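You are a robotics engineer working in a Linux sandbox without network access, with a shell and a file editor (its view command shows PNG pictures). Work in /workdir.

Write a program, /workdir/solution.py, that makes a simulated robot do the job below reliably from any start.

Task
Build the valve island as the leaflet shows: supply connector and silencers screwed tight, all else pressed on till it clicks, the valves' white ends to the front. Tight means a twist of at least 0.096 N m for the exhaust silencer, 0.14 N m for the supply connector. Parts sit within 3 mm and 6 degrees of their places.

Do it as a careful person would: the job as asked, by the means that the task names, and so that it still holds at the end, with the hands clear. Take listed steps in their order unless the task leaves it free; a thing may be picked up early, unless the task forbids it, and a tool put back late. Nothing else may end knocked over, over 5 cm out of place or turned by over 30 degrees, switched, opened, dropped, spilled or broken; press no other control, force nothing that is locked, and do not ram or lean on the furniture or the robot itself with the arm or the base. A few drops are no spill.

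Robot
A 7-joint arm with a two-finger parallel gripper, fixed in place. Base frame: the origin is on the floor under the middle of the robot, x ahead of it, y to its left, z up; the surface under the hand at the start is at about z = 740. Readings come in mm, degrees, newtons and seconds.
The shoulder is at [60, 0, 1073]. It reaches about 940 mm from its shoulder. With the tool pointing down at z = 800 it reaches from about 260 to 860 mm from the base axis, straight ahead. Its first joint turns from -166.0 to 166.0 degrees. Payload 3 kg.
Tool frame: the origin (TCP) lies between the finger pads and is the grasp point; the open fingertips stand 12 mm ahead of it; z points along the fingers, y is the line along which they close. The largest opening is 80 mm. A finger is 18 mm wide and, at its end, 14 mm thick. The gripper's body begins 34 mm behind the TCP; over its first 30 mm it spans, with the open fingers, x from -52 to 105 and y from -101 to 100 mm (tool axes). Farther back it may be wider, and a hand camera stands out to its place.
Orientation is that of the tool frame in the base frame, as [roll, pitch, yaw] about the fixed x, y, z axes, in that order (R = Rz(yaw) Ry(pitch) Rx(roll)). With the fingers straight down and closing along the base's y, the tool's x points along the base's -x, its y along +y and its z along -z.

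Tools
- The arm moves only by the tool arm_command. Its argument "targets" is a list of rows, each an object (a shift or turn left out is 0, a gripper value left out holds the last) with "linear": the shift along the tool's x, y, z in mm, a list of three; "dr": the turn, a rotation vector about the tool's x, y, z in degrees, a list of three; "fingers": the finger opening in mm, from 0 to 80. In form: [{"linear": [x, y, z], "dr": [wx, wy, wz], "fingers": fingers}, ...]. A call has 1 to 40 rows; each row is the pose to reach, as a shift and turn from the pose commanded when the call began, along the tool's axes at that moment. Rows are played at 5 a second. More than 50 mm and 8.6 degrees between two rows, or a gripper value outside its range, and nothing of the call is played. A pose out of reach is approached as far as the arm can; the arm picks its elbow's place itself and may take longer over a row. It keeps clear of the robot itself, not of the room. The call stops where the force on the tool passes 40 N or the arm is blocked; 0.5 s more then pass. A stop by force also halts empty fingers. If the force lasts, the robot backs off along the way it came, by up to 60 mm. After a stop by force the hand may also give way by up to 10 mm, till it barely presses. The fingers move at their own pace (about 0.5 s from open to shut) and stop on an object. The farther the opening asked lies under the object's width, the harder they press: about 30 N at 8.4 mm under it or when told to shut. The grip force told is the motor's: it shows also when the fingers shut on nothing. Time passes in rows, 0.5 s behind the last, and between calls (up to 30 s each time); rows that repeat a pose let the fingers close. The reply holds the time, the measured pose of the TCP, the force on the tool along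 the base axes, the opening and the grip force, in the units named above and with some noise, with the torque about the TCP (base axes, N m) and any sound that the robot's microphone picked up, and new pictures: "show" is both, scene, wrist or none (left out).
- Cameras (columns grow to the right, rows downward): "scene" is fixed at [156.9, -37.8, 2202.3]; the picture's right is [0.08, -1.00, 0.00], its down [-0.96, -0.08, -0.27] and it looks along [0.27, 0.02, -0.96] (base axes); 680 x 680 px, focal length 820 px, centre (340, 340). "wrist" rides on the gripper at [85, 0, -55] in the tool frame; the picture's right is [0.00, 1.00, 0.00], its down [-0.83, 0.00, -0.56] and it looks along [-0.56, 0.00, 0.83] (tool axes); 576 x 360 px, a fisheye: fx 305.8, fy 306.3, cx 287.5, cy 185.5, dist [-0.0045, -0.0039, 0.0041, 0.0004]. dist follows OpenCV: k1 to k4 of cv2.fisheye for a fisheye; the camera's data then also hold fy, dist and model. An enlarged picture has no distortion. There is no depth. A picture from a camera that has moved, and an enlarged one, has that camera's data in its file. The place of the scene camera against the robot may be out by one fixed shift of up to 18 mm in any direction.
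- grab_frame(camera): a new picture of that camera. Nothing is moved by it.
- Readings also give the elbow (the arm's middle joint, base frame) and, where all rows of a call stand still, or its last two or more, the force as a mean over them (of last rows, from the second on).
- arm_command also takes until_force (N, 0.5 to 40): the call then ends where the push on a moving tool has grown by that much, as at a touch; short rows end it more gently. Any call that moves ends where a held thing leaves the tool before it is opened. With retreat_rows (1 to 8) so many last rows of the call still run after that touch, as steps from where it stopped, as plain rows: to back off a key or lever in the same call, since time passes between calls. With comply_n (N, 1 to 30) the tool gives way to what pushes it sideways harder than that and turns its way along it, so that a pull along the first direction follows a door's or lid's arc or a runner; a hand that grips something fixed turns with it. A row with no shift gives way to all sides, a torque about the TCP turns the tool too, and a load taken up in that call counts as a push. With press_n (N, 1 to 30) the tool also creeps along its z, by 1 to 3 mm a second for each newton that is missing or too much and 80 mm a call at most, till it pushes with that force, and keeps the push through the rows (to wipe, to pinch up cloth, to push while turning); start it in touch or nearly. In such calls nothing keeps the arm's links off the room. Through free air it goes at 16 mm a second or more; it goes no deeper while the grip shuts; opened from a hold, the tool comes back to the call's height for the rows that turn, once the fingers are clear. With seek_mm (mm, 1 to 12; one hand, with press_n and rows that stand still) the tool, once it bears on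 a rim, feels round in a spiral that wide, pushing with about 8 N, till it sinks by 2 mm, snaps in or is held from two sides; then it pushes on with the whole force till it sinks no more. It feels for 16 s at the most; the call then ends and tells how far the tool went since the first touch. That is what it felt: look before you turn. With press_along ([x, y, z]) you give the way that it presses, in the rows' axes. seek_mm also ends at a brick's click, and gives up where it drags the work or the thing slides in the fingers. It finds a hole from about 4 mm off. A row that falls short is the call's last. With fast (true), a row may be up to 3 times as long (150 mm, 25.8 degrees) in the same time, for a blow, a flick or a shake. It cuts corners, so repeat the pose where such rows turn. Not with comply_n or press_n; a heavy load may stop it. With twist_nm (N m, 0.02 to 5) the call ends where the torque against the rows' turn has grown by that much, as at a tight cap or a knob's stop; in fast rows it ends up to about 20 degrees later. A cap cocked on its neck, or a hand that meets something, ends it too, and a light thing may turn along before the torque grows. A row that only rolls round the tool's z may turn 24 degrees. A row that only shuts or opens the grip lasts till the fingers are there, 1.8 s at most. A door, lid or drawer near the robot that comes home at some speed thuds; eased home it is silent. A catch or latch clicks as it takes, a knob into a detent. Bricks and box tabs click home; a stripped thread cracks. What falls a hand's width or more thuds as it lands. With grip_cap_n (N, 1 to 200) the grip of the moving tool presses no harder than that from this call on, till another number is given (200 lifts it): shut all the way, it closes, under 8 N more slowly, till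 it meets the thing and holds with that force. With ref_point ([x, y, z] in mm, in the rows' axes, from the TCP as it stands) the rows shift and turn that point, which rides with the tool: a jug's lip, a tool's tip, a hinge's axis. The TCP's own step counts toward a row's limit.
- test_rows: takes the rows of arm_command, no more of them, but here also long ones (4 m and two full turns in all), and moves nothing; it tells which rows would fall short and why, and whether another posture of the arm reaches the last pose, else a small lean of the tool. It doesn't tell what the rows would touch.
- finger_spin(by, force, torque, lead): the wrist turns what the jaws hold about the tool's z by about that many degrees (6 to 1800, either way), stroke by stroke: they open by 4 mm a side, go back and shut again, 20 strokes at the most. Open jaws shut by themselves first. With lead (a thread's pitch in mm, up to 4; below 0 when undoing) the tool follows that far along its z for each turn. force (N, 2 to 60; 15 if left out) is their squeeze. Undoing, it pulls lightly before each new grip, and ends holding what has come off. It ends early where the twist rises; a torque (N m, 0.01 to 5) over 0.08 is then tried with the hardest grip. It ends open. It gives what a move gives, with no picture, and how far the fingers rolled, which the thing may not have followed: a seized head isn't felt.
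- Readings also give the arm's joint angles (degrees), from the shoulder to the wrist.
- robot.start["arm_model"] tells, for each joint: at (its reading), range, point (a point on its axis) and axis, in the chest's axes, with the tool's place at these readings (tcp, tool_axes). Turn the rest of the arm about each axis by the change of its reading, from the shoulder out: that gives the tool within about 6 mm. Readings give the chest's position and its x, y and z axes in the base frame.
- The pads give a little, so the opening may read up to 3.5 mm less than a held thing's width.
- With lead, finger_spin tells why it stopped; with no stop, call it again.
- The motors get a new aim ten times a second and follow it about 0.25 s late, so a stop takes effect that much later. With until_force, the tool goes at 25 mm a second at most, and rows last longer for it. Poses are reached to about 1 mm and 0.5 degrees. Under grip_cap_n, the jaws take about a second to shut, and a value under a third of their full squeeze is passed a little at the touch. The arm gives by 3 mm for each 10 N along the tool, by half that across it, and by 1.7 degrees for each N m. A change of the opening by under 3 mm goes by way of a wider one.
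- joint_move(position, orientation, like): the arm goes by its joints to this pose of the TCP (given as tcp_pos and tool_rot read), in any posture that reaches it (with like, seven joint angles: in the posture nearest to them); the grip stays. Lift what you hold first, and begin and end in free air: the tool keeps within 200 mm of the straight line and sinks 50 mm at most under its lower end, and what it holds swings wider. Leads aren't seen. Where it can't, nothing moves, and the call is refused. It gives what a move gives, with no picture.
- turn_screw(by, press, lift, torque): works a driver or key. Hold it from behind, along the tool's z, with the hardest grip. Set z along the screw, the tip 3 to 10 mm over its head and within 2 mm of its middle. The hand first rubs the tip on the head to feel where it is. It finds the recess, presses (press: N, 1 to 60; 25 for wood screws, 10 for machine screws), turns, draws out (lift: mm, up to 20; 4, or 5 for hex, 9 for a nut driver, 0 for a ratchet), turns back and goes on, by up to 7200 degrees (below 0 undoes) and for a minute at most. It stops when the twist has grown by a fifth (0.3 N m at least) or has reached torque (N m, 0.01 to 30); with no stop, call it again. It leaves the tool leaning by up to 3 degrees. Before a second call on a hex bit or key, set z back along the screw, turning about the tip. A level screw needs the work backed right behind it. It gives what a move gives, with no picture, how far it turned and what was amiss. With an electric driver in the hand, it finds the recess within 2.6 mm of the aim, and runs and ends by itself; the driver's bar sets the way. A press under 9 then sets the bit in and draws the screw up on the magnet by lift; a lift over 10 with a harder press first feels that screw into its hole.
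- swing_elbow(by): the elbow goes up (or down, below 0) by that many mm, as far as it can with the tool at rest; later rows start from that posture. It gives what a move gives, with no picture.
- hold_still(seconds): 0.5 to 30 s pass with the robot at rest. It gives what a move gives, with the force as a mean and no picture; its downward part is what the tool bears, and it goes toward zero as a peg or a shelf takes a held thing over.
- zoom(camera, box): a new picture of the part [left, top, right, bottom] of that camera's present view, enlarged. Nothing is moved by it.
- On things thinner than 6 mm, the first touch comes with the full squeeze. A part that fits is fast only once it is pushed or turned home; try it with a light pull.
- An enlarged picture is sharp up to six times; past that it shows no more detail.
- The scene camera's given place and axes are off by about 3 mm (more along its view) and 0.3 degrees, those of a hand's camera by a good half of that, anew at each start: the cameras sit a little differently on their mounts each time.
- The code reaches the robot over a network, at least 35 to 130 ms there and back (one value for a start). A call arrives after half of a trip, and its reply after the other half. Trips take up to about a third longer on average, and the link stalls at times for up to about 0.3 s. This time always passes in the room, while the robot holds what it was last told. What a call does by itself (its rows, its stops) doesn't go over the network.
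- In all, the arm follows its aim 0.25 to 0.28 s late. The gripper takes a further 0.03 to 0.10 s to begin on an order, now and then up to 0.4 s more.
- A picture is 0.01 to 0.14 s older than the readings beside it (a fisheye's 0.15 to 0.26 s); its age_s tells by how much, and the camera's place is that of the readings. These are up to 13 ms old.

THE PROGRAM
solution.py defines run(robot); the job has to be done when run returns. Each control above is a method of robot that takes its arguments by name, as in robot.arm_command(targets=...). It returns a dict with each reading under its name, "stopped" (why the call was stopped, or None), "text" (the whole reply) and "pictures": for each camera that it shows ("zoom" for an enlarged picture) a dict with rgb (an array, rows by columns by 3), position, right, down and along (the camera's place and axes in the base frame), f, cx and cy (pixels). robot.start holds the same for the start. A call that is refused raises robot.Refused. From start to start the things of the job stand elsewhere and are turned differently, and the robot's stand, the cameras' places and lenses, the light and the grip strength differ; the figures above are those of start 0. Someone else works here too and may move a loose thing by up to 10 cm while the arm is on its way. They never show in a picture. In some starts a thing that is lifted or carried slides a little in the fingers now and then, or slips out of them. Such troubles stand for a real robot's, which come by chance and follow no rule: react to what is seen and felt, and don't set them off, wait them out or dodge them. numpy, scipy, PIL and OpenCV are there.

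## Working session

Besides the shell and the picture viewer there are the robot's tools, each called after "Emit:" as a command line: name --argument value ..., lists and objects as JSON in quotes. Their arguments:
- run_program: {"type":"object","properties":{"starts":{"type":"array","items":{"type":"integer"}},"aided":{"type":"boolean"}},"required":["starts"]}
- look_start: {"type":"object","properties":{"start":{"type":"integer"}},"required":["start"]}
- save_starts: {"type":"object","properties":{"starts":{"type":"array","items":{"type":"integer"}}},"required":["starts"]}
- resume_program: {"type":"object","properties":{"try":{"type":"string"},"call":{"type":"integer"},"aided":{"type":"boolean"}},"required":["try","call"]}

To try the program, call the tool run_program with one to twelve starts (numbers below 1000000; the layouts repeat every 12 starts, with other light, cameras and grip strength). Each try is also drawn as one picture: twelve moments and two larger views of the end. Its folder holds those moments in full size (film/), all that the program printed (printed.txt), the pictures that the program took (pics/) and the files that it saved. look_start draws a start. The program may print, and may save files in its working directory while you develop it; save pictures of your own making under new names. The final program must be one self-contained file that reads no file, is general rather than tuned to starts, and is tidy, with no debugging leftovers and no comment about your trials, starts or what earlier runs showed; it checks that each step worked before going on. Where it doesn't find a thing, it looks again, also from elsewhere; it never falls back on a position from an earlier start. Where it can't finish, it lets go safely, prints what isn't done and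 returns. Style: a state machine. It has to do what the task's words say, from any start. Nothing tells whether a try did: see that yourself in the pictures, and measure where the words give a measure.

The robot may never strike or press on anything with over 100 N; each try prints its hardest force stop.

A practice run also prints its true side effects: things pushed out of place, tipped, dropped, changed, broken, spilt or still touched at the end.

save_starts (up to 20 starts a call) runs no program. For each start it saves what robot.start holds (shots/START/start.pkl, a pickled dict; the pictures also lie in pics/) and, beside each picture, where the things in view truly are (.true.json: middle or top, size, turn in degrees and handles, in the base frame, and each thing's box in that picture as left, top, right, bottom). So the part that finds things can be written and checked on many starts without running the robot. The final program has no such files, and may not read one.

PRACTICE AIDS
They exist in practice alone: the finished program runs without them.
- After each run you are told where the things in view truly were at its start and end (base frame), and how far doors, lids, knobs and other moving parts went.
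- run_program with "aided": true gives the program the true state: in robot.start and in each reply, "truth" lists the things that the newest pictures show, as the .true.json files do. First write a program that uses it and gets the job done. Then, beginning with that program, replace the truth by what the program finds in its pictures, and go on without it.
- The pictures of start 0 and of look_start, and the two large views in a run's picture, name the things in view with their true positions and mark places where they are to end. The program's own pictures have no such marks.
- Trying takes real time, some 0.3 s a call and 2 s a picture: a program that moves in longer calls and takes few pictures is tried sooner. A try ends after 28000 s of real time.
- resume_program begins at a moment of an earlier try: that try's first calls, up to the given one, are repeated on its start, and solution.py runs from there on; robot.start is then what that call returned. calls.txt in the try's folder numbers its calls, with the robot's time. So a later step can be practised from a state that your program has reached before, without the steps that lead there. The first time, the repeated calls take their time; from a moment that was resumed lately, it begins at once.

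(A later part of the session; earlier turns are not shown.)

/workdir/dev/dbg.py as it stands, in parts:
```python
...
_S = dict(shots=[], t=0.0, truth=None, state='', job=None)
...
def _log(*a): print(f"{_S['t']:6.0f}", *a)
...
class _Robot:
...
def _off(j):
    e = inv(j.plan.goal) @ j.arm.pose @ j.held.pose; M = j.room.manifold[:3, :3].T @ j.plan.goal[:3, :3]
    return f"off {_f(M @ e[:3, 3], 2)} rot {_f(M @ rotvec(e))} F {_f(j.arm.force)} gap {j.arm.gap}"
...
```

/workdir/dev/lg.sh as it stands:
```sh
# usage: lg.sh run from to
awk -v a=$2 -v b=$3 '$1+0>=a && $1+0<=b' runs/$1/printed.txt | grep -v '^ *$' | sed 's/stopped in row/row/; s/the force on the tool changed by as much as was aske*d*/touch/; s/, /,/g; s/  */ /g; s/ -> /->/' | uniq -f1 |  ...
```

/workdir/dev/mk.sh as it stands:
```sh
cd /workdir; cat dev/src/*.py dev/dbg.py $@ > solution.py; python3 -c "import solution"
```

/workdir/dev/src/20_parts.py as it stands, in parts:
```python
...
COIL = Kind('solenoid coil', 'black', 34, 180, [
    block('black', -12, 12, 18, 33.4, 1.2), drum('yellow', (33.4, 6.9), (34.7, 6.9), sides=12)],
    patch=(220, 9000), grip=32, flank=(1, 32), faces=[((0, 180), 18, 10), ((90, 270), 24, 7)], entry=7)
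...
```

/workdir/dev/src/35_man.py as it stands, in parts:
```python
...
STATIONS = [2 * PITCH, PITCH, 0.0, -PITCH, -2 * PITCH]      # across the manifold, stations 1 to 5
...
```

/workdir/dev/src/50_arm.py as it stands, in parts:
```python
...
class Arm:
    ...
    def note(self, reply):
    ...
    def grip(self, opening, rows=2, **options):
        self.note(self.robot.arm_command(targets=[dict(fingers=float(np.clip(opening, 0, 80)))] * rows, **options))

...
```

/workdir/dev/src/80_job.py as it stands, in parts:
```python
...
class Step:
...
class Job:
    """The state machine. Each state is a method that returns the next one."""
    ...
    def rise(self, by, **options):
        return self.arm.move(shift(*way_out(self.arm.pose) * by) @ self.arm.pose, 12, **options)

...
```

```bash
cd /workdir; sh dev/lg.sh 014_start50 1168 1184 230; echo; sh dev/lg.sh 014_start54 1070 1084 230; echo ......; sh dev/lg.sh 014_start55 950 1070 230; 
```

```text
 1173 line_up->True (0.0s #129) off [0.0,-0.2,11.96] rot [0.0,0.1,-0.1] F [0.2,-0.8,-0.1] gap 13.0
 1177 > arm_ {'until_force': 12} | | snap | p [511.0,401.0,784.8] F [-0.2,-0.9,8.0] T [-0.03,-0.01,-0.03] gap 13.0 
 1177 sink->(0.0s #129) off [0.3,0.12,0.26] rot [-0.1,-0.1,0.4] F [-0.2,-0.9,8.0] gap 13.0
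 1180 > arm_ {} | | pop | p [511.0,400.9,784.8] F [0.4,-0.4,0.1] T [-0.01,0.04,0.03] gap 19.7 
 1181 press->confirm (0.0s #129) 
 1182 confirm->next_step (0.1s #130) done True err[0.2,0.0,-0.2] dyaw 0.0 tilt 0.0/0
 1182 next_step->feel_top (0.0s #130) === single valve station 4 try 3 J[8.0,38.0,34.0,114.0,-33.0,39.0,18.0]

 1074 line_up->True (0.0s #102) off [-0.91,-0.46,12.21] rot [-0.3,0.2,-0.1] F [0.2,-0.3,-1.4] gap 13.3
 1078 > arm_ {'until_force': 12} | row 13: touch; the commanded pose now lies on the r | snap | p [403.2,437.1,785.5] F [-2.4,-1.1,2.4] T [-0.03,0.02,0.02] gap 13.3 
 1078 sink->(0.0s #102) off [-0.54,0.14,0.41] rot [0.1,0.0,0.0] F [-2.4,-1.1,2.4] gap 13.3
 1081 > arm_ {} | | pop | p [403.2,437.1,785.5] F [0.6,0.4,-0.4] T [0.02,0.0,-0.01] gap 20.0 
 1082 press->confirm (0.0s #102) 
 1083 confirm->next_step (0.1s #103) done True err[-0.1,-0.3,-0.2] dyaw 0.0 tilt 0.0/0
 1083 next_step->feel_top (0.0s #103) === blanking cover station 3 try 3 J[39.0,26.0,12.0,125.0,-10.0,30.0,14.0]
......
 961 feel_hold->(0.1s #102) held c[-10.59,0.01,10.81] r[0.0,0.3,-0.0] s1.00 true-in-tool [-10.5,0.3,10.9] tilt 0 gap 23.8
 963 pick->carry (0.2s #102) 
 970 check_hold->True (0.2s #103) SLID held c[-27.15,0.03,17.45] r[0.1,-8.4,-0.1] s0.82 true-in-tool [-10.5,-0.5,10.9] tilt 0 ownTilt 9 gap 23.8
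 970 carry->set_down (0.3s #103) 
 977 sink->(0.0s #103) off [0.49,-0.22,-8.29] rot [-0.0,0.2,-0.1] F [0.4,1.0,-0.6] gap 23.8
 980 set_down->examine (0.0s #103) 
 986 examine->choose_grip (0.9s #105) [-213.6,235.3,-21.0] tilt 90 s0.90 err[-0.1,0.3,0.1] dyaw 0.4 tilt 90.0/90 loose 5
 986 choose_grip->pick (0.4s #105) cost 14.7 seated False w 24 open 35.0 rel 40.0 at [0.0,9.8,36.0] lean 40 roll 32/18 reach 588/344
 996 feel_hold->(0.1s #107) held c[4.93,0.04,21.45] r[-0.0,0.2,0.0] s1.00 true-in-tool [4.9,0.2,21.7] tilt 90 gap 23.4
 998 pick->carry (0.3s #107) 
 1004 check_hold->True (0.3s #108) same held c[4.93,0.04,21.45] r[-0.0,0.2,0.0] s1.00 true-in-tool [5.5,0.2,21.8] tilt 180 ownTilt 0 gap 23.4
 1004 carry->set_down (0.3s #108) 
 1009 > arm_ {'until_force': 3} | row 7: touch; the commanded pose now lies on the ro | | p [327.2,403.5,776.7] F [-0.2,0.4,0.4] T [0.01,0.06,-0.01] gap 23.4 
 1009 sink->(0.0s #108) off [-0.67,-1.2,0.03] rot [0.1,0.0,0.1] F [-0.2,0.4,0.4] gap 23.4
 1012 set_down->examine (0.0s #108) 
 1018 examine->choose_grip (1.1s #110) [-160.5,118.6,-13.0] tilt 0 s0.73 err[-0.1,0.3,0.1] dyaw 0.1 tilt 0.0/180 loose 5
 1018 choose_grip->pick (0.6s #110) cost 6.2 seated True w 18 open 34.0 rel 19.7 at [0.0,0.0,32.0] lean 0 roll 108/7 reach 416/604
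 1029 feel_hold->(0.1s #112) held c[-0.6,-0.02,15.93] r[0.0,0.1,-0.0] s1.00 true-in-tool [-0.5,-0.1,16.0] tilt 180 gap 17.5
 1030 pick->carry (0.2s #112) 
 1035 check_hold->True (0.3s #113) same held c[-0.6,-0.02,15.93] r[0.0,0.1,-0.0] s1.00 true-in-tool [-0.4,-0.3,15.9] tilt 180 ownTilt 0 gap 17.5
 1035 carry->press (0.3s #113) 
 1041 line_up->True (0.0s #113) off [-0.26,0.06,8.57] rot [0.6,0.1,-0.0] F [0.5,0.5,-0.6] gap 17.5
 1044 > arm_ {'until_force': 12} | row 10: touch; the commanded pose now lies on the r | | p [603.0,423.1,808.8] F [-0.3,0.0,0.6] T [0.0,0.01,0.0] gap 17.5 
 1044 sink->(0.0s #113) off [0.35,0.69,5.77] rot [0.1,-0.1,-0.2] F [-0.3,0.0,0.6] gap 17.5
 1046 > arm_ {'press_n': 18,'seek_mm': 3} | row 2: it sank and bears again,or is held from two sides; the commanded pose is now the measured o | | p [603.2,422.3,802.8] F [-0.1,-0.9,1.8] T [-0.01,0.0,-0.02] gap 17.5 
 1046 feel_in->(0.0s #113) off [-0.13,-0.25,-0.23] rot [-0.3,0.0,-0.2] F [-1.0,-0.8,8.1] gap 17.5
 1046 press->recover (0.0s #113) 
 1048 recover->carry (0.1s #113) 
 1052 check_hold->True (0.2s #114) same held c[-0.6,-0.02,15.93] r[-0.0,-0.0,-0.0] s1.00 true-in-tool [-0.5,-0.1,15.2] tilt 180 ownTilt 0 gap 17.5
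 1052 carry->set_down (0.2s #114) 
 1057 > arm_ {'until_force': 3} | row 8: touch; the commanded pose now lies on the ro | | p [470.7,272.2,772.9] F [0.7,0.1,1.6] T [-0.01,0.01,-0.01] gap 17.5 
 1057 sink->(0.0s #114) off [0.16,-0.5,-0.12] rot [0.3,-0.2,0.1] F [0.7,0.1,1.6] gap 17.5
 1060 set_down->examine (0.0s #114) 
 1066 examine->choose_grip (0.7s #116) [-160.5,-79.8,-12.3] tilt 180 s0.82 loose 5
 1066 choose_grip->next_step (9.4s #116) 
```

```bash
cd /workdir; sh dev/lg.sh 014_start57 50 160 210 | grep -v 'next_step->'; echo ......; sh dev/lg.sh 014_start57 1145 1260 210| grep -v 'next_step->'
```

```text
 60 examine->choose_grip (0.4s #16) [-61.3,-470.8,-18.5] tilt 90 s0.58 err[0.6,-0.7,-0.2] dyaw 0.0 tilt 90.0/90 loose 16
 60 choose_grip->pick (0.2s #16) cost 14.1 seated False w 23 open 34.0 rel 39.0 at [-0.0,7.6,26.0] lean 60 roll 65/-67 reach 681/548
 70 feel_hold->(0.1s #18) held c[-1.75,-0.02,9.49] r[0.0,-0.2,-0.0] s1.00 true-in-tool [-2.3,0.6,9.0] tilt 90 gap 26.1
 71 pick->carry (0.2s #18) 
 73 > arm_ {} | row 8: the held thing left the tool; the commanded pose is now the measured one | | p [809.2,46.7,856.9] F [-0.3,1.0,0.6] T [-0.04,-0.02,0.01] gap 0.2 
 73 carry->recover (0.0s #18) 
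 73 recover->let_go (0.0s #18) 
 76 let_go->search (0.0s #18) 
 84 search->next_step (0.6s #20) 
 90 examine->choose_grip (0.3s #22) [-114.0,-503.4,-18.5] tilt 90 s0.65 err[0.4,-0.0,-0.2] dyaw 0.0 tilt 90.0/90 loose 16
 90 choose_grip->pick (2.2s #22) cost 12.6 seated False w 23 open 39.0 rel 39.0 at [-0.0,9.1,18.0] lean 100 roll 62/182 reach 684/442
 100 feel_hold->(0.1s #24) held c[-1.08,0.01,9.22] r[-0.0,0.3,0.0] s1.00 true-in-tool [-1.1,0.4,9.2] tilt 90 gap 25.6
 102 pick->carry (0.2s #24) 
 108 check_hold->True (0.1s #25) same held c[-1.08,0.01,9.22] r[-0.0,0.3,0.0] s1.00 true-in-tool [-1.0,0.2,8.9] tilt 90 ownTilt 90 gap 25.6
 108 carry->set_down (0.2s #25) 
 113 > arm_ {'until_force': 3} | row 7: touch; the commanded pose now lies on the ro | | p [531.9,105.7,760.8] F [-0.5,-0.2,0.1] T [-0.01,0.01,0.01] gap 25.6 
 113 sink->(0.0s #25) off [-0.39,-0.09,0.15] rot [-0.2,-0.1,-0.0] F [-0.5,-0.2,0.1] gap 25.6
 115 set_down->examine (0.0s #25) 
 126 examine->choose_grip (0.6s #27) [-237.7,-190.2,-18.5] tilt 90 s0.69 err[0.4,-0.1,-0.2] dyaw 0.0 tilt 90.0/90 loose 16
 126 choose_grip->pick (0.4s #27) cost 13.6 seated False w 23 open 34.0 rel 39.0 at [0.0,7.6,26.0] lean 60 roll 3/-67 reach 345/548
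 136 pick->recover (0.1s #28) 
 138 recover->next_step (0.0s #28) 
 143 examine->choose_grip (0.9s #30) [-237.7,-190.1,-16.5] tilt 90 s0.65 err[-0.7,-0.0,1.8] dyaw 0.0 tilt 90.0/90 loose 16
 143 choose_grip->pick (0.7s #30) cost 12.4 seated False w 23 open 39.0 rel 39.0 at [-0.0,7.6,26.0] lean 60 roll 3/-67 reach 344/548
 154 pick->recover (0.1s #31) 
 156 recover->next_step (0.0s #31) 
......
 1150 feel_hold->(0.1s #130) held c[-2.02,-0.0,9.24] r[0.0,-0.3,0.0] s1.00 true-in-tool [-2.0,0.1,9.0] tilt 0 gap 13.2
 1152 pick->carry (0.3s #130) 
 1157 check_hold->False (0.3s #131) SLID held c[-8.62,-0.02,23.03] r[0.0,-19.6,0.0] s0.55 true-in-tool [-5.0,-1.3,24.0] tilt 7 ownTilt 19 gap 12.7
 1157 carry->recover (0.3s #131) 
 1160 recover->carry (0.1s #131) 
 1162 check_hold->True (0.3s #132) SLID held c[-24.28,-0.02,32.0] r[0.0,-6.8,0.0] s0.69 true-in-tool [-4.6,-1.2,24.3] tilt 19 ownTilt 7 gap 12.7
 1162 carry->set_down (0.3s #132) 
 1168 sink->(0.0s #132) off [0.5,0.67,-7.07] rot [-0.0,0.0,0.1] F [-0.3,0.3,0.0] gap 12.7
 1171 set_down->examine (0.0s #132) 
 1178 examine->choose_grip (0.8s #134) [-176.3,-116.0,-23.0] tilt 90 s0.92 err[0.3,-0.2,0.3] dyaw 0.0 tilt 90.0/90 loose 3
 1178 choose_grip->pick (2.1s #134) cost 14.1 seated False w 14 open 25.0 rel 30.0 at [0.0,9.2,25.0] lean 90 roll 36/194 reach 436/380
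 1188 feel_hold->(0.1s #136) held c[8.97,-0.0,9.69] r[0.0,-0.0,0.0] s1.00 true-in-tool [9.1,-0.3,10.1] tilt 90 gap 13.0
 1190 pick->carry (0.2s #136) 
 1192 > arm_ {} | row 12: the held thing left the tool; the commanded pose is now the measured one | thud | p [501.3,218.2,855.6] F [-0.8,-0.5,0.0] T [-0.02,-0.04,0.01] gap 0.0 
 1192 carry->recover (0.0s #136) 
 1192 recover->let_go (0.0s #136) 
 1195 let_go->search (0.0s #136) 
 1203 search->next_step (1.2s #138) 
 1209 examine->choose_grip (0.9s #140) [64.8,-159.7,-14.5] tilt 0 s0.75 err[0.6,0.4,0.8] dyaw 0.0 tilt 0.0/0 loose 3
 1209 choose_grip->pick (3.1s #140) cost 5.6 seated True w 14 open 30.0 rel 19.5 at [0.0,0.0,25.0] lean 0 roll 124/3 reach 664/522
 1222 feel_hold->(0.1s #142) held c[0.32,-0.0,10.27] r[0.0,0.1,0.0] s1.00 true-in-tool [0.4,-0.4,10.0] tilt 0 gap 13.2
 1223 pick->carry (0.2s #142) 
 1228 check_hold->True (0.2s #143) same held c[0.32,-0.0,10.27] r[0.0,0.1,0.0] s1.00 true-in-tool [0.2,0.4,10.8] tilt 0 ownTilt 0 gap 13.2
 1228 carry->press (0.2s #143) 
 1233 line_up->True (0.0s #143) off [0.16,0.22,11.53] rot [0.1,0.4,-0.1] F [-0.2,-0.5,-0.7] gap 13.2
 1236 > arm_ {'until_force': 12} | row 14: touch; the commanded pose now lies on the r | snap | p [510.2,402.6,785.6] F [0.8,0.1,1.1] T [0.04,0.02,0.01] gap 13.2 
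 1236 sink->(0.0s #143) off [-0.01,-0.27,-0.47] rot [-0.2,-0.0,-0.1] F [0.8,0.1,1.1] gap 13.2
 1239 press->confirm (0.0s #143) 
 1240 confirm->next_step (0.1s #144) done True err[-0.1,0.5,-0.2] dyaw 0.0 tilt 0.0/0
 1246 examine->choose_grip (0.5s #146) [-212.6,-135.5,-23.0] tilt 90 s0.91 err[0.5,0.3,0.3] dyaw 0.0 tilt 90.0/90 loose 2
 1246 choose_grip->pick (0.2s #146) cost 17.3 seated False w 14 open 21.0 rel 30.0 at [-0.0,9.1,25.0] lean 60 roll 61/102 reach 374/425
 1255 feel_hold->(0.1s #148) held c[-3.8,0.01,13.0] r[-0.0,-0.0,-0.0] s1.00 true-in-tool [-3.7,0.2,13.1] tilt 90 gap 12.9
 1256 pick->carry (0.2s #148) 
```

```bash
cd /workdir; grep -h -B3 SLID runs/014_*/printed.txt | grep 'feel_hold\|SLID' | sed 's/, /,/g; s/  */ /g' | cut -c1-170
```

```text
 785 feel_hold -> (0.1s #77) held c[3.85,-0.02,17.65] r[0.0,0.2,-0.0] s1.00 true-in-tool [4.0,-0.1,17.7] tilt 1 gap 16.9
 789 check_hold -> True (0.2s #78) SLID held c[4.55,-0.05,16.63] r[0.1,3.0,-0.0] s0.78 true-in-tool [4.6,0.1,17.6] tilt 0 ownTilt 3 gap 16.9
 125 feel_hold -> (0.1s #26) held c[2.82,-0.0,16.7] r[0.0,-0.2,-0.0] s1.00 true-in-tool [1.5,0.3,14.6] tilt 91 gap 22.8
 132 check_hold -> True (0.2s #27) SLID held c[2.15,0.02,17.07] r[-0.0,4.2,0.0] s0.64 true-in-tool [2.1,-0.5,15.0] tilt 2 ownTilt 4 gap 22.9
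 961 feel_hold -> (0.1s #102) held c[-10.59,0.01,10.81] r[0.0,0.3,-0.0] s1.00 true-in-tool [-10.5,0.3,10.9] tilt 0 gap 23.8
 970 check_hold -> True (0.2s #103) SLID held c[-27.15,0.03,17.45] r[0.1,-8.4,-0.1] s0.82 true-in-tool [-10.5,-0.5,10.9] tilt 0 ownTilt 9 gap 23.8
 223 feel_hold -> (0.1s #24) held c[-0.26,-0.01,10.93] r[0.0,-0.2,-0.0] s1.00 true-in-tool [0.4,-0.1,9.2] tilt 0 gap 17.3
 226 check_hold -> False (0.2s #25) SLID held c[0.33,-0.02,9.86] r[0.0,2.7,-0.0] s0.69 true-in-tool [0.9,0.4,9.4] tilt 0 ownTilt 3 gap 17.3
 231 check_hold -> True (0.2s #26) SLID held c[0.33,-0.02,9.86] r[0.0,0.0,-0.0] s0.69 true-in-tool [0.7,-0.2,9.5] tilt 3 ownTilt 0 gap 17.3
 911 feel_hold -> (0.1s #98) held c[-0.61,0.07,15.25] r[-0.1,0.5,0.0] s1.00 true-in-tool [-0.5,-0.5,15.3] tilt 2 gap 17.6
 918 check_hold -> True (0.2s #99) SLID held c[-0.03,0.1,17.03] r[-0.1,2.5,0.0] s0.99 true-in-tool [0.4,0.2,18.5] tilt 0 ownTilt 2 gap 17.4
 933 feel_hold -> (0.1s #106) held c[4.13,-0.0,17.59] r[-0.0,-0.1,0.0] s1.00 true-in-tool [5.1,-0.0,17.9] tilt 0 gap 17.1
 937 check_hold -> True (0.2s #107) SLID held c[4.99,-0.01,17.09] r[-0.0,2.7,-0.0] s0.82 true-in-tool [5.1,-0.7,17.9] tilt 1 ownTilt 3 gap 17.1
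 1150 feel_hold -> (0.1s #130) held c[-2.02,-0.0,9.24] r[0.0,-0.3,0.0] s1.00 true-in-tool [-2.0,0.1,9.0] tilt 0 gap 13.2
 1157 check_hold -> False (0.3s #131) SLID held c[-8.62,-0.02,23.03] r[0.0,-19.6,0.0] s0.55 true-in-tool [-5.0,-1.3,24.0] tilt 7 ownTilt 19 gap 12.7
 1162 check_hold -> True (0.3s #132) SLID held c[-24.28,-0.02,32.0] r[0.0,-6.8,0.0] s0.69 true-in-tool [-4.6,-1.2,24.3] tilt 19 ownTilt 7 gap 12.7
 776 feel_hold -> (0.1s #72) held c[6.05,0.01,17.02] r[-0.0,0.0,0.0] s1.00 true-in-tool [5.6,0.7,17.3] tilt 0 gap 17.2
 780 check_hold -> True (0.2s #73) SLID held c[4.92,0.22,17.95] r[-0.2,-4.3,0.2] s0.78 true-in-tool [5.4,0.6,17.6] tilt 0 ownTilt 4 gap 17.1
 604 feel_hold -> (0.1s #48) held c[-1.64,0.01,9.71] r[-0.0,0.0,0.0] s1.00 true-in-tool [-0.3,-0.3,9.1] tilt 0 gap 47.6
 612 check_hold -> True (0.3s #49) SLID held c[-0.89,0.04,9.23] r[-0.1,3.9,0.0] s0.91 true-in-tool [-0.1,0.4,8.4] tilt 0 ownTilt 4 gap 47.6
```

```bash
cd /workdir; ls runs/014_start57; head -c 600 runs/014_start57/calls.txt; echo; awk '$0 ~ /12[6-9]\.|13[0-8]\./' runs/014_start57/calls.txt | head -20 | cut -c1-200; sh dev/lg.sh 014_start57 222 262 210; sh dev/lg.sh 014_start55 55 135 210
```

```text
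calls.txt
film
film.png
pics
printed.txt
shots.pkl
solution.py
1 2.2 s arm_command
2 2.2 s zoom
3 5.0 s arm_command
4 5.1 s zoom
5 7.1 s arm_command
6 7.2 s zoom
7 9.3 s arm_command
8 9.4 s zoom
9 11.6 s arm_command
10 11.6 s zoom
11 13.4 s arm_command
12 13.5 s zoom
13 15.7 s arm_command
14 15.7 s zoom
15 17.9 s arm_command
16 18.0 s zoom
17 20.0 s arm_command
18 20.0 s zoom
19 23.6 s arm_command
20 23.6 s zoom
21 26.9 s arm_command
22 26.9 s zoom
23 30.2 s arm_command
24 30.3 s zoom
25 32.1 s arm_command
26 32.2 s zoom
27 35.5 s arm_command
28 35.5 s zoom
29 39.5 s arm_command
30 41.1 s arm_command
31 44.1 s arm_command
32 45.6 s arm_command
33 47.7 s a
77 126.1 s arm_command
78 126.2 s zoom
79 127.1 s test_rows
80 129.3 s arm_command
81 129.4 s zoom
82 131.4 s arm_command
83 132.2 s arm_command
84 133.2 s arm_command
85 134.6 s arm_command
86 136.3 s arm_command
87 137.9 s arm_command
546 1127.3 s arm_command
547 1128.7 s arm_command
548 1130.0 s arm_command
549 1131.2 s arm_command
550 1131.3 s zoom
551 1134.4 s arm_command
552 1134.5 s zoom
553 1137.0 s arm_command
554 1137.0 s zoom
 227 pick->recover (0.1s #43) 
 228 recover->next_step (0.0s #43) 
 228 next_step->examine (0.0s #43) === supply connector the supply port try 9 J[10.0,24.0,4.0,154.0,3.0,-28.0,-3.0]
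 234 examine->choose_grip (0.5s #45) [-235.8,-198.0,-18.5] tilt 90 s0.69 err[0.2,-0.2,-0.2] dyaw 0.0 tilt 90.0/90 loose 16
 234 choose_grip->pick (0.5s #45) cost 13.0 seated False w 23 open 34.0 rel 39.0 at [0.0,7.6,26.0] lean 60 roll -10/2 reach 350/656
 243 feel_hold->(0.1s #47) held c[-0.07,-0.01,10.84] r[0.0,0.0,-0.0] s1.00 true-in-tool [-0.0,-0.2,10.6] tilt 90 gap 26.0
 245 pick->carry (0.2s #47) 
 249 check_hold->True (0.2s #48) same held c[-0.07,-0.01,10.84] r[0.0,0.0,-0.0] s1.00 true-in-tool [-0.6,-0.0,10.8] tilt 0 ownTilt 0 gap 26.0
 249 carry->set_down (0.2s #48) 
 254 > arm_ {'until_force': 3} | row 7: touch; the commanded pose now lies on the ro | | p [558.2,111.9,765.6] F [-0.8,-0.6,0.3] T [-0.02,-0.02,0.01] gap 26.0 
 254 sink->(0.0s #48) off [-0.49,-0.84,-0.17] rot [0.1,0.0,-0.4] F [-0.8,-0.6,0.3] gap 26.0
 257 set_down->examine (0.0s #48) 
 63 examine->choose_grip (0.5s #16) [-90.0,-458.4,-18.5] tilt 90 s0.67 err[0.5,-0.2,-0.4] dyaw 0.0 tilt 90.0/90 loose 16
 63 choose_grip->pick (1.9s #16) cost 10.6 seated False w 23 open 34.0 rel 39.0 at [-0.0,7.7,18.0] lean 90 roll -90/12 reach 650/402
 76 feel_hold->(0.1s #18) held c[1.92,0.06,7.92] r[-0.0,-0.2,0.1] s1.00 true-in-tool [2.0,0.1,7.3] tilt 90 gap 25.7
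 78 pick->carry (0.2s #18) 
 84 check_hold->True (0.2s #19) same held c[1.92,0.06,7.92] r[-0.0,-0.2,0.1] s1.00 true-in-tool [1.4,0.3,7.3] tilt 90 ownTilt 90 gap 25.7
 84 carry->set_down (0.2s #19) 
 89 > arm_ {'until_force': 3} | row 8: touch; the commanded pose now lies on the ro | | p [457.7,260.8,759.2] F [0.8,-1.0,0.3] T [0.0,0.01,-0.01] gap 25.7 
 89 sink->(0.0s #19) off [0.23,0.55,-0.33] rot [-0.2,-0.0,0.2] F [0.8,-1.0,0.3] gap 25.7
 92 set_down->examine (0.0s #19) 
 97 examine->choose_grip (0.9s #21) [-179.4,-79.5,-18.5] tilt 90 s0.69 err[0.6,-0.2,-0.4] dyaw 0.0 tilt 90.0/90 loose 16
 97 choose_grip->pick (0.5s #21) cost 13.1 seated False w 23 open 34.0 rel 39.0 at [-0.0,7.6,26.0] lean 60 roll 12/-28 reach 340/630
 108 > arm_ {} | row 1: the force on the tool passed its limit at 40 N (the readings are from after the stop); the c | | p [453.2,256.4,778.7] F [-0.5,-0.5,-0.5] T [0.04,0.02,0.03] gap 4.5 
 108 pick->recover (0.1s #22) 
 110 recover->next_step (0.0s #22) 
 110 next_step->examine (0.0s #22) === supply connector the supply port try 3 J[9.0,23.0,20.0,156.0,-4.0,-27.0,-16.0]
 115 examine->choose_grip (0.9s #24) [-179.0,-80.7,-18.5] tilt 90 s0.69 err[-0.4,0.1,-0.4] dyaw 0.0 tilt 90.0/90 loose 16
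 115 choose_grip->pick (0.8s #24) cost 13.1 seated False w 23 open 34.0 rel 39.0 at [0.0,7.6,26.0] lean 60 roll 14/-28 reach 340/630
 125 feel_hold->(0.1s #26) held c[2.82,-0.0,16.7] r[0.0,-0.2,-0.0] s1.00 true-in-tool [1.5,0.3,14.6] tilt 91 gap 22.8
 127 pick->carry (0.2s #26) 
 132 check_hold->True (0.2s #27) SLID held c[2.15,0.02,17.07] r[-0.0,4.2,0.0] s0.64 true-in-tool [2.1,-0.5,15.0] tilt 2 ownTilt 4 gap 22.9
 132 carry->set_down (0.2s #27) 
```

```bash
cd /workdir; for r in 53 52 50; do for t in $(grep '| pop' runs/014_start$r/printed.txt | awk '{print $1}'); do awk -v t=$t '$2>t-4.5 && $2<t+0.6 {printf "%s ", $2}' runs/014_start$r/calls.txt; echo " pop at $t"; done; for t in $(grep 'press -> confirm' runs/014_start$r/printed.txt | awk '{print $1}' | tail -5 | head -3); do awk -v t=$t '$2>t-5.5 && $2<t+0.6 {printf "%s ", $2}' runs/014_start$r/calls.txt; echo " rel at $t"; done; done; cat dev/e8.py | head -60; ls dev/e*.py; sed -n 1,60p dev/e6.py
```

```text
746.8 747.8 749.8  pop at 750
861.0 862.0 863.6  pop at 864
861.0 862.0 863.6 865.0  rel at 865
931.9 933.3 934.7  rel at 935
966.2 967.2 968.4 969.8  rel at 970
778.7 779.7 781.2  pop at 781
892.9 893.9 895.5  pop at 896
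892.9 893.9 895.5 896.8  rel at 897
959.6 961.0 962.3  rel at 962
991.1 992.5 993.9  rel at 994
800.0 801.0 802.7  pop at 803
924.0 925.0 926.8  pop at 927
1176.7 1177.7 1179.6  pop at 1180
924.0 925.0 926.8 928.2  rel at 928
999.3 1000.4 1002.3 1003.8  rel at 1004
1038.7 1039.8 1041.8 1043.3  rel at 1043

def run(robot):
    j = Job(_Robot(robot)); _S['job'] = j
    pick = lambda kind, n: next(s for s in j.steps if s.kind is kind and s.place.endswith(str(n)))
    j.steps = [pick(COIL, n) for n in (1, 2, 4, 5)] + [pick(FITTING, 1), pick(FITTING, 2)]
    try:
        j.run(); arm = j.arm; M = j.room.manifold; H = bearing(M[:3, 0]); R = j.robot
        for a, b in ((40, 40), (40, 41), (41, 45), (45, 0), (0, 2), (2, 0)):
            arm.grip(a, 3); t = R.hold_still(seconds=0.5)['time_s']; r = R.arm_command(targets=[dict(fingers=b)]); _log('GRIP', a, b, round(r['time_s'] - t, 2), r['finger_gap'])
        j.step = Step(COVER, 'x', (0, 0, 0)); j.thing = next(t for t in j.room.loose if t.kind is COVER)
        for n in range(3):
            j.examine()
            picks = list(grips(j.thing, False)); around = j.room.obstacles(j.thing.centre, j.thing)
            for g in picks:
                c, g.opening = stance(j.thing.pose @ g.hold, g.width, (16, 11, 7), around, 1.5); g.cost += c
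            if n:
                c = j.thing.centre; yaw = bearing(j.thing.pose[:3, 0]) + 90
                yaw = min((yaw, yaw + 180), key=lambda y: abs(wrap(y - bearing(c - SHOULDER) - 30)))
                t = tool_at([*c[:2], j.room.table + 17], yaw, 45); j.travel(shift(z=40) @ t, 64); j.lower(t, (15, 0), 6); arm.grip(0, 3); j.rise(60)
                t2 = tool_at([*c[:2], j.room.table + 80], yaw, -25); arm.move(t2); arm.move(placed(t2, [*c[:2], j.room.table + 10]), 3, until_force=3)
                arm.grip(64, 3); j.rise(40); j.search(); j.thing = next(t for t in j.room.loose if t.kind is COVER)
            else:
                j.plan = next(p for p in cheapest(relays(j.room, j.thing, cheapest(picks, 1000), [turn()]), 30) if arm.reaches([j.thing.pose @ p.grip.hold, p.goal @ p.grip.hold]))
                state = j.pick
                while state.__name__ in ('pick', 'carry', 'set_down'): state = state()
        j.examine(); j.inspect()
    finally:
        pickle.dump(_S['shots'], open('shots.pkl', 'wb')); print('\n' * 3 + ' ' * 1400)
dev/e1.py
dev/e2.py
dev/e3.py
dev/e4.py
dev/e5.py
dev/e6.py
dev/e7.py
dev/e8.py

def run(robot):
    arm = Arm(robot)
    am=robot.start['arm_model']; print(am)
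    for P,h,l in (((700,0,780),0,0),((900,0,780),0,0),((600,0,780),-130,0),((330,0,780),0,50),((700,0,780),0,50),((850,0,780),0,-50),((450,0,780),0,-50),((750,0,780),90,50),((400,0,780),90,-50),((600,0,780),180,50),((600,0,780),180,-50)):
        T=tool_at(P,h,l); ps=between(arm.pose,T,200,30)
        r=robot.test_rows(targets=arm.rows(ps))
        print(P,h,l,len(ps),{k:v for k,v in r.items() if k!='pictures'})
```

```bash
cd /workdir; cat > dev/e9.py <<'E'

def run(robot):
    import random
    j = Job(_Robot(robot)); _S['job'] = j; R = j.robot; arm = j.arm
    j.steps = [Step(COIL, f'station {n}', (40, STATIONS[n - 1], 0)) for n in (1, 2, 3, 4)]
    def rows(*f, **o):
        t = _S['t']; r = arm.note(R.arm_command(targets=[dict(fingers=x) for x in f], **o)); return round(_S['t'] - t, 2), r['finger_gap'], r['grasp_force'], r.get('heard', '')
    V = dict(
        ramp=lambda: [rows(9.5, 12.7, 15.9, 19.1, 19.1)],
        two=lambda: [rows(15.8, 15.8), rows(19.0, 19.0)],
        wide=lambda: [rows(20.5, 20.5)],
        tiny=lambda: [rows(18.2, 18.2)],
        cap=lambda: [rows(0, 0, grip_cap_n=5), rows(19.1, 19.1)],
        capwide=lambda: [rows(0, 0, grip_cap_n=2), rows(20.9, 20.9)],
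        fine=lambda: [rows(*np.arange(9, 19.1, 0.5).tolist())],
        twowide=lambda: [rows(15.8, 15.8), rows(20.7, 20.7)])
    random.seed(str(robot.start['tcp_pos']) + str(robot.start['wrist_force']))
    def release():
        if arm.force[2] > 2: j.rise(0.2 * arm.force[2])
        if j.plan.seated and j.plan.release < 21:
            names = list(V); random.shuffle(names)
            for n in names:
                out = V[n](); _log('VAR', n, out, _off(j))
                if 'pop' in str(out): break
                if n != names[-1]:
                    out = rows(0, 0, 0, grip_cap_n=200)
                    if 'pop' in str(out): _log('VAR regrip', out); rows(20.5); break
        else:
            arm.grip(j.plan.release, 3)
        j.held = None; j.rise(35, grip_cap_n=200)
    j.release = release
    try:
        j.run()
    finally:
        print('\n' * 3 + ' ' * 1400)
E
sh dev/mk.sh dev/e9.py
```

```text
(no output)
```

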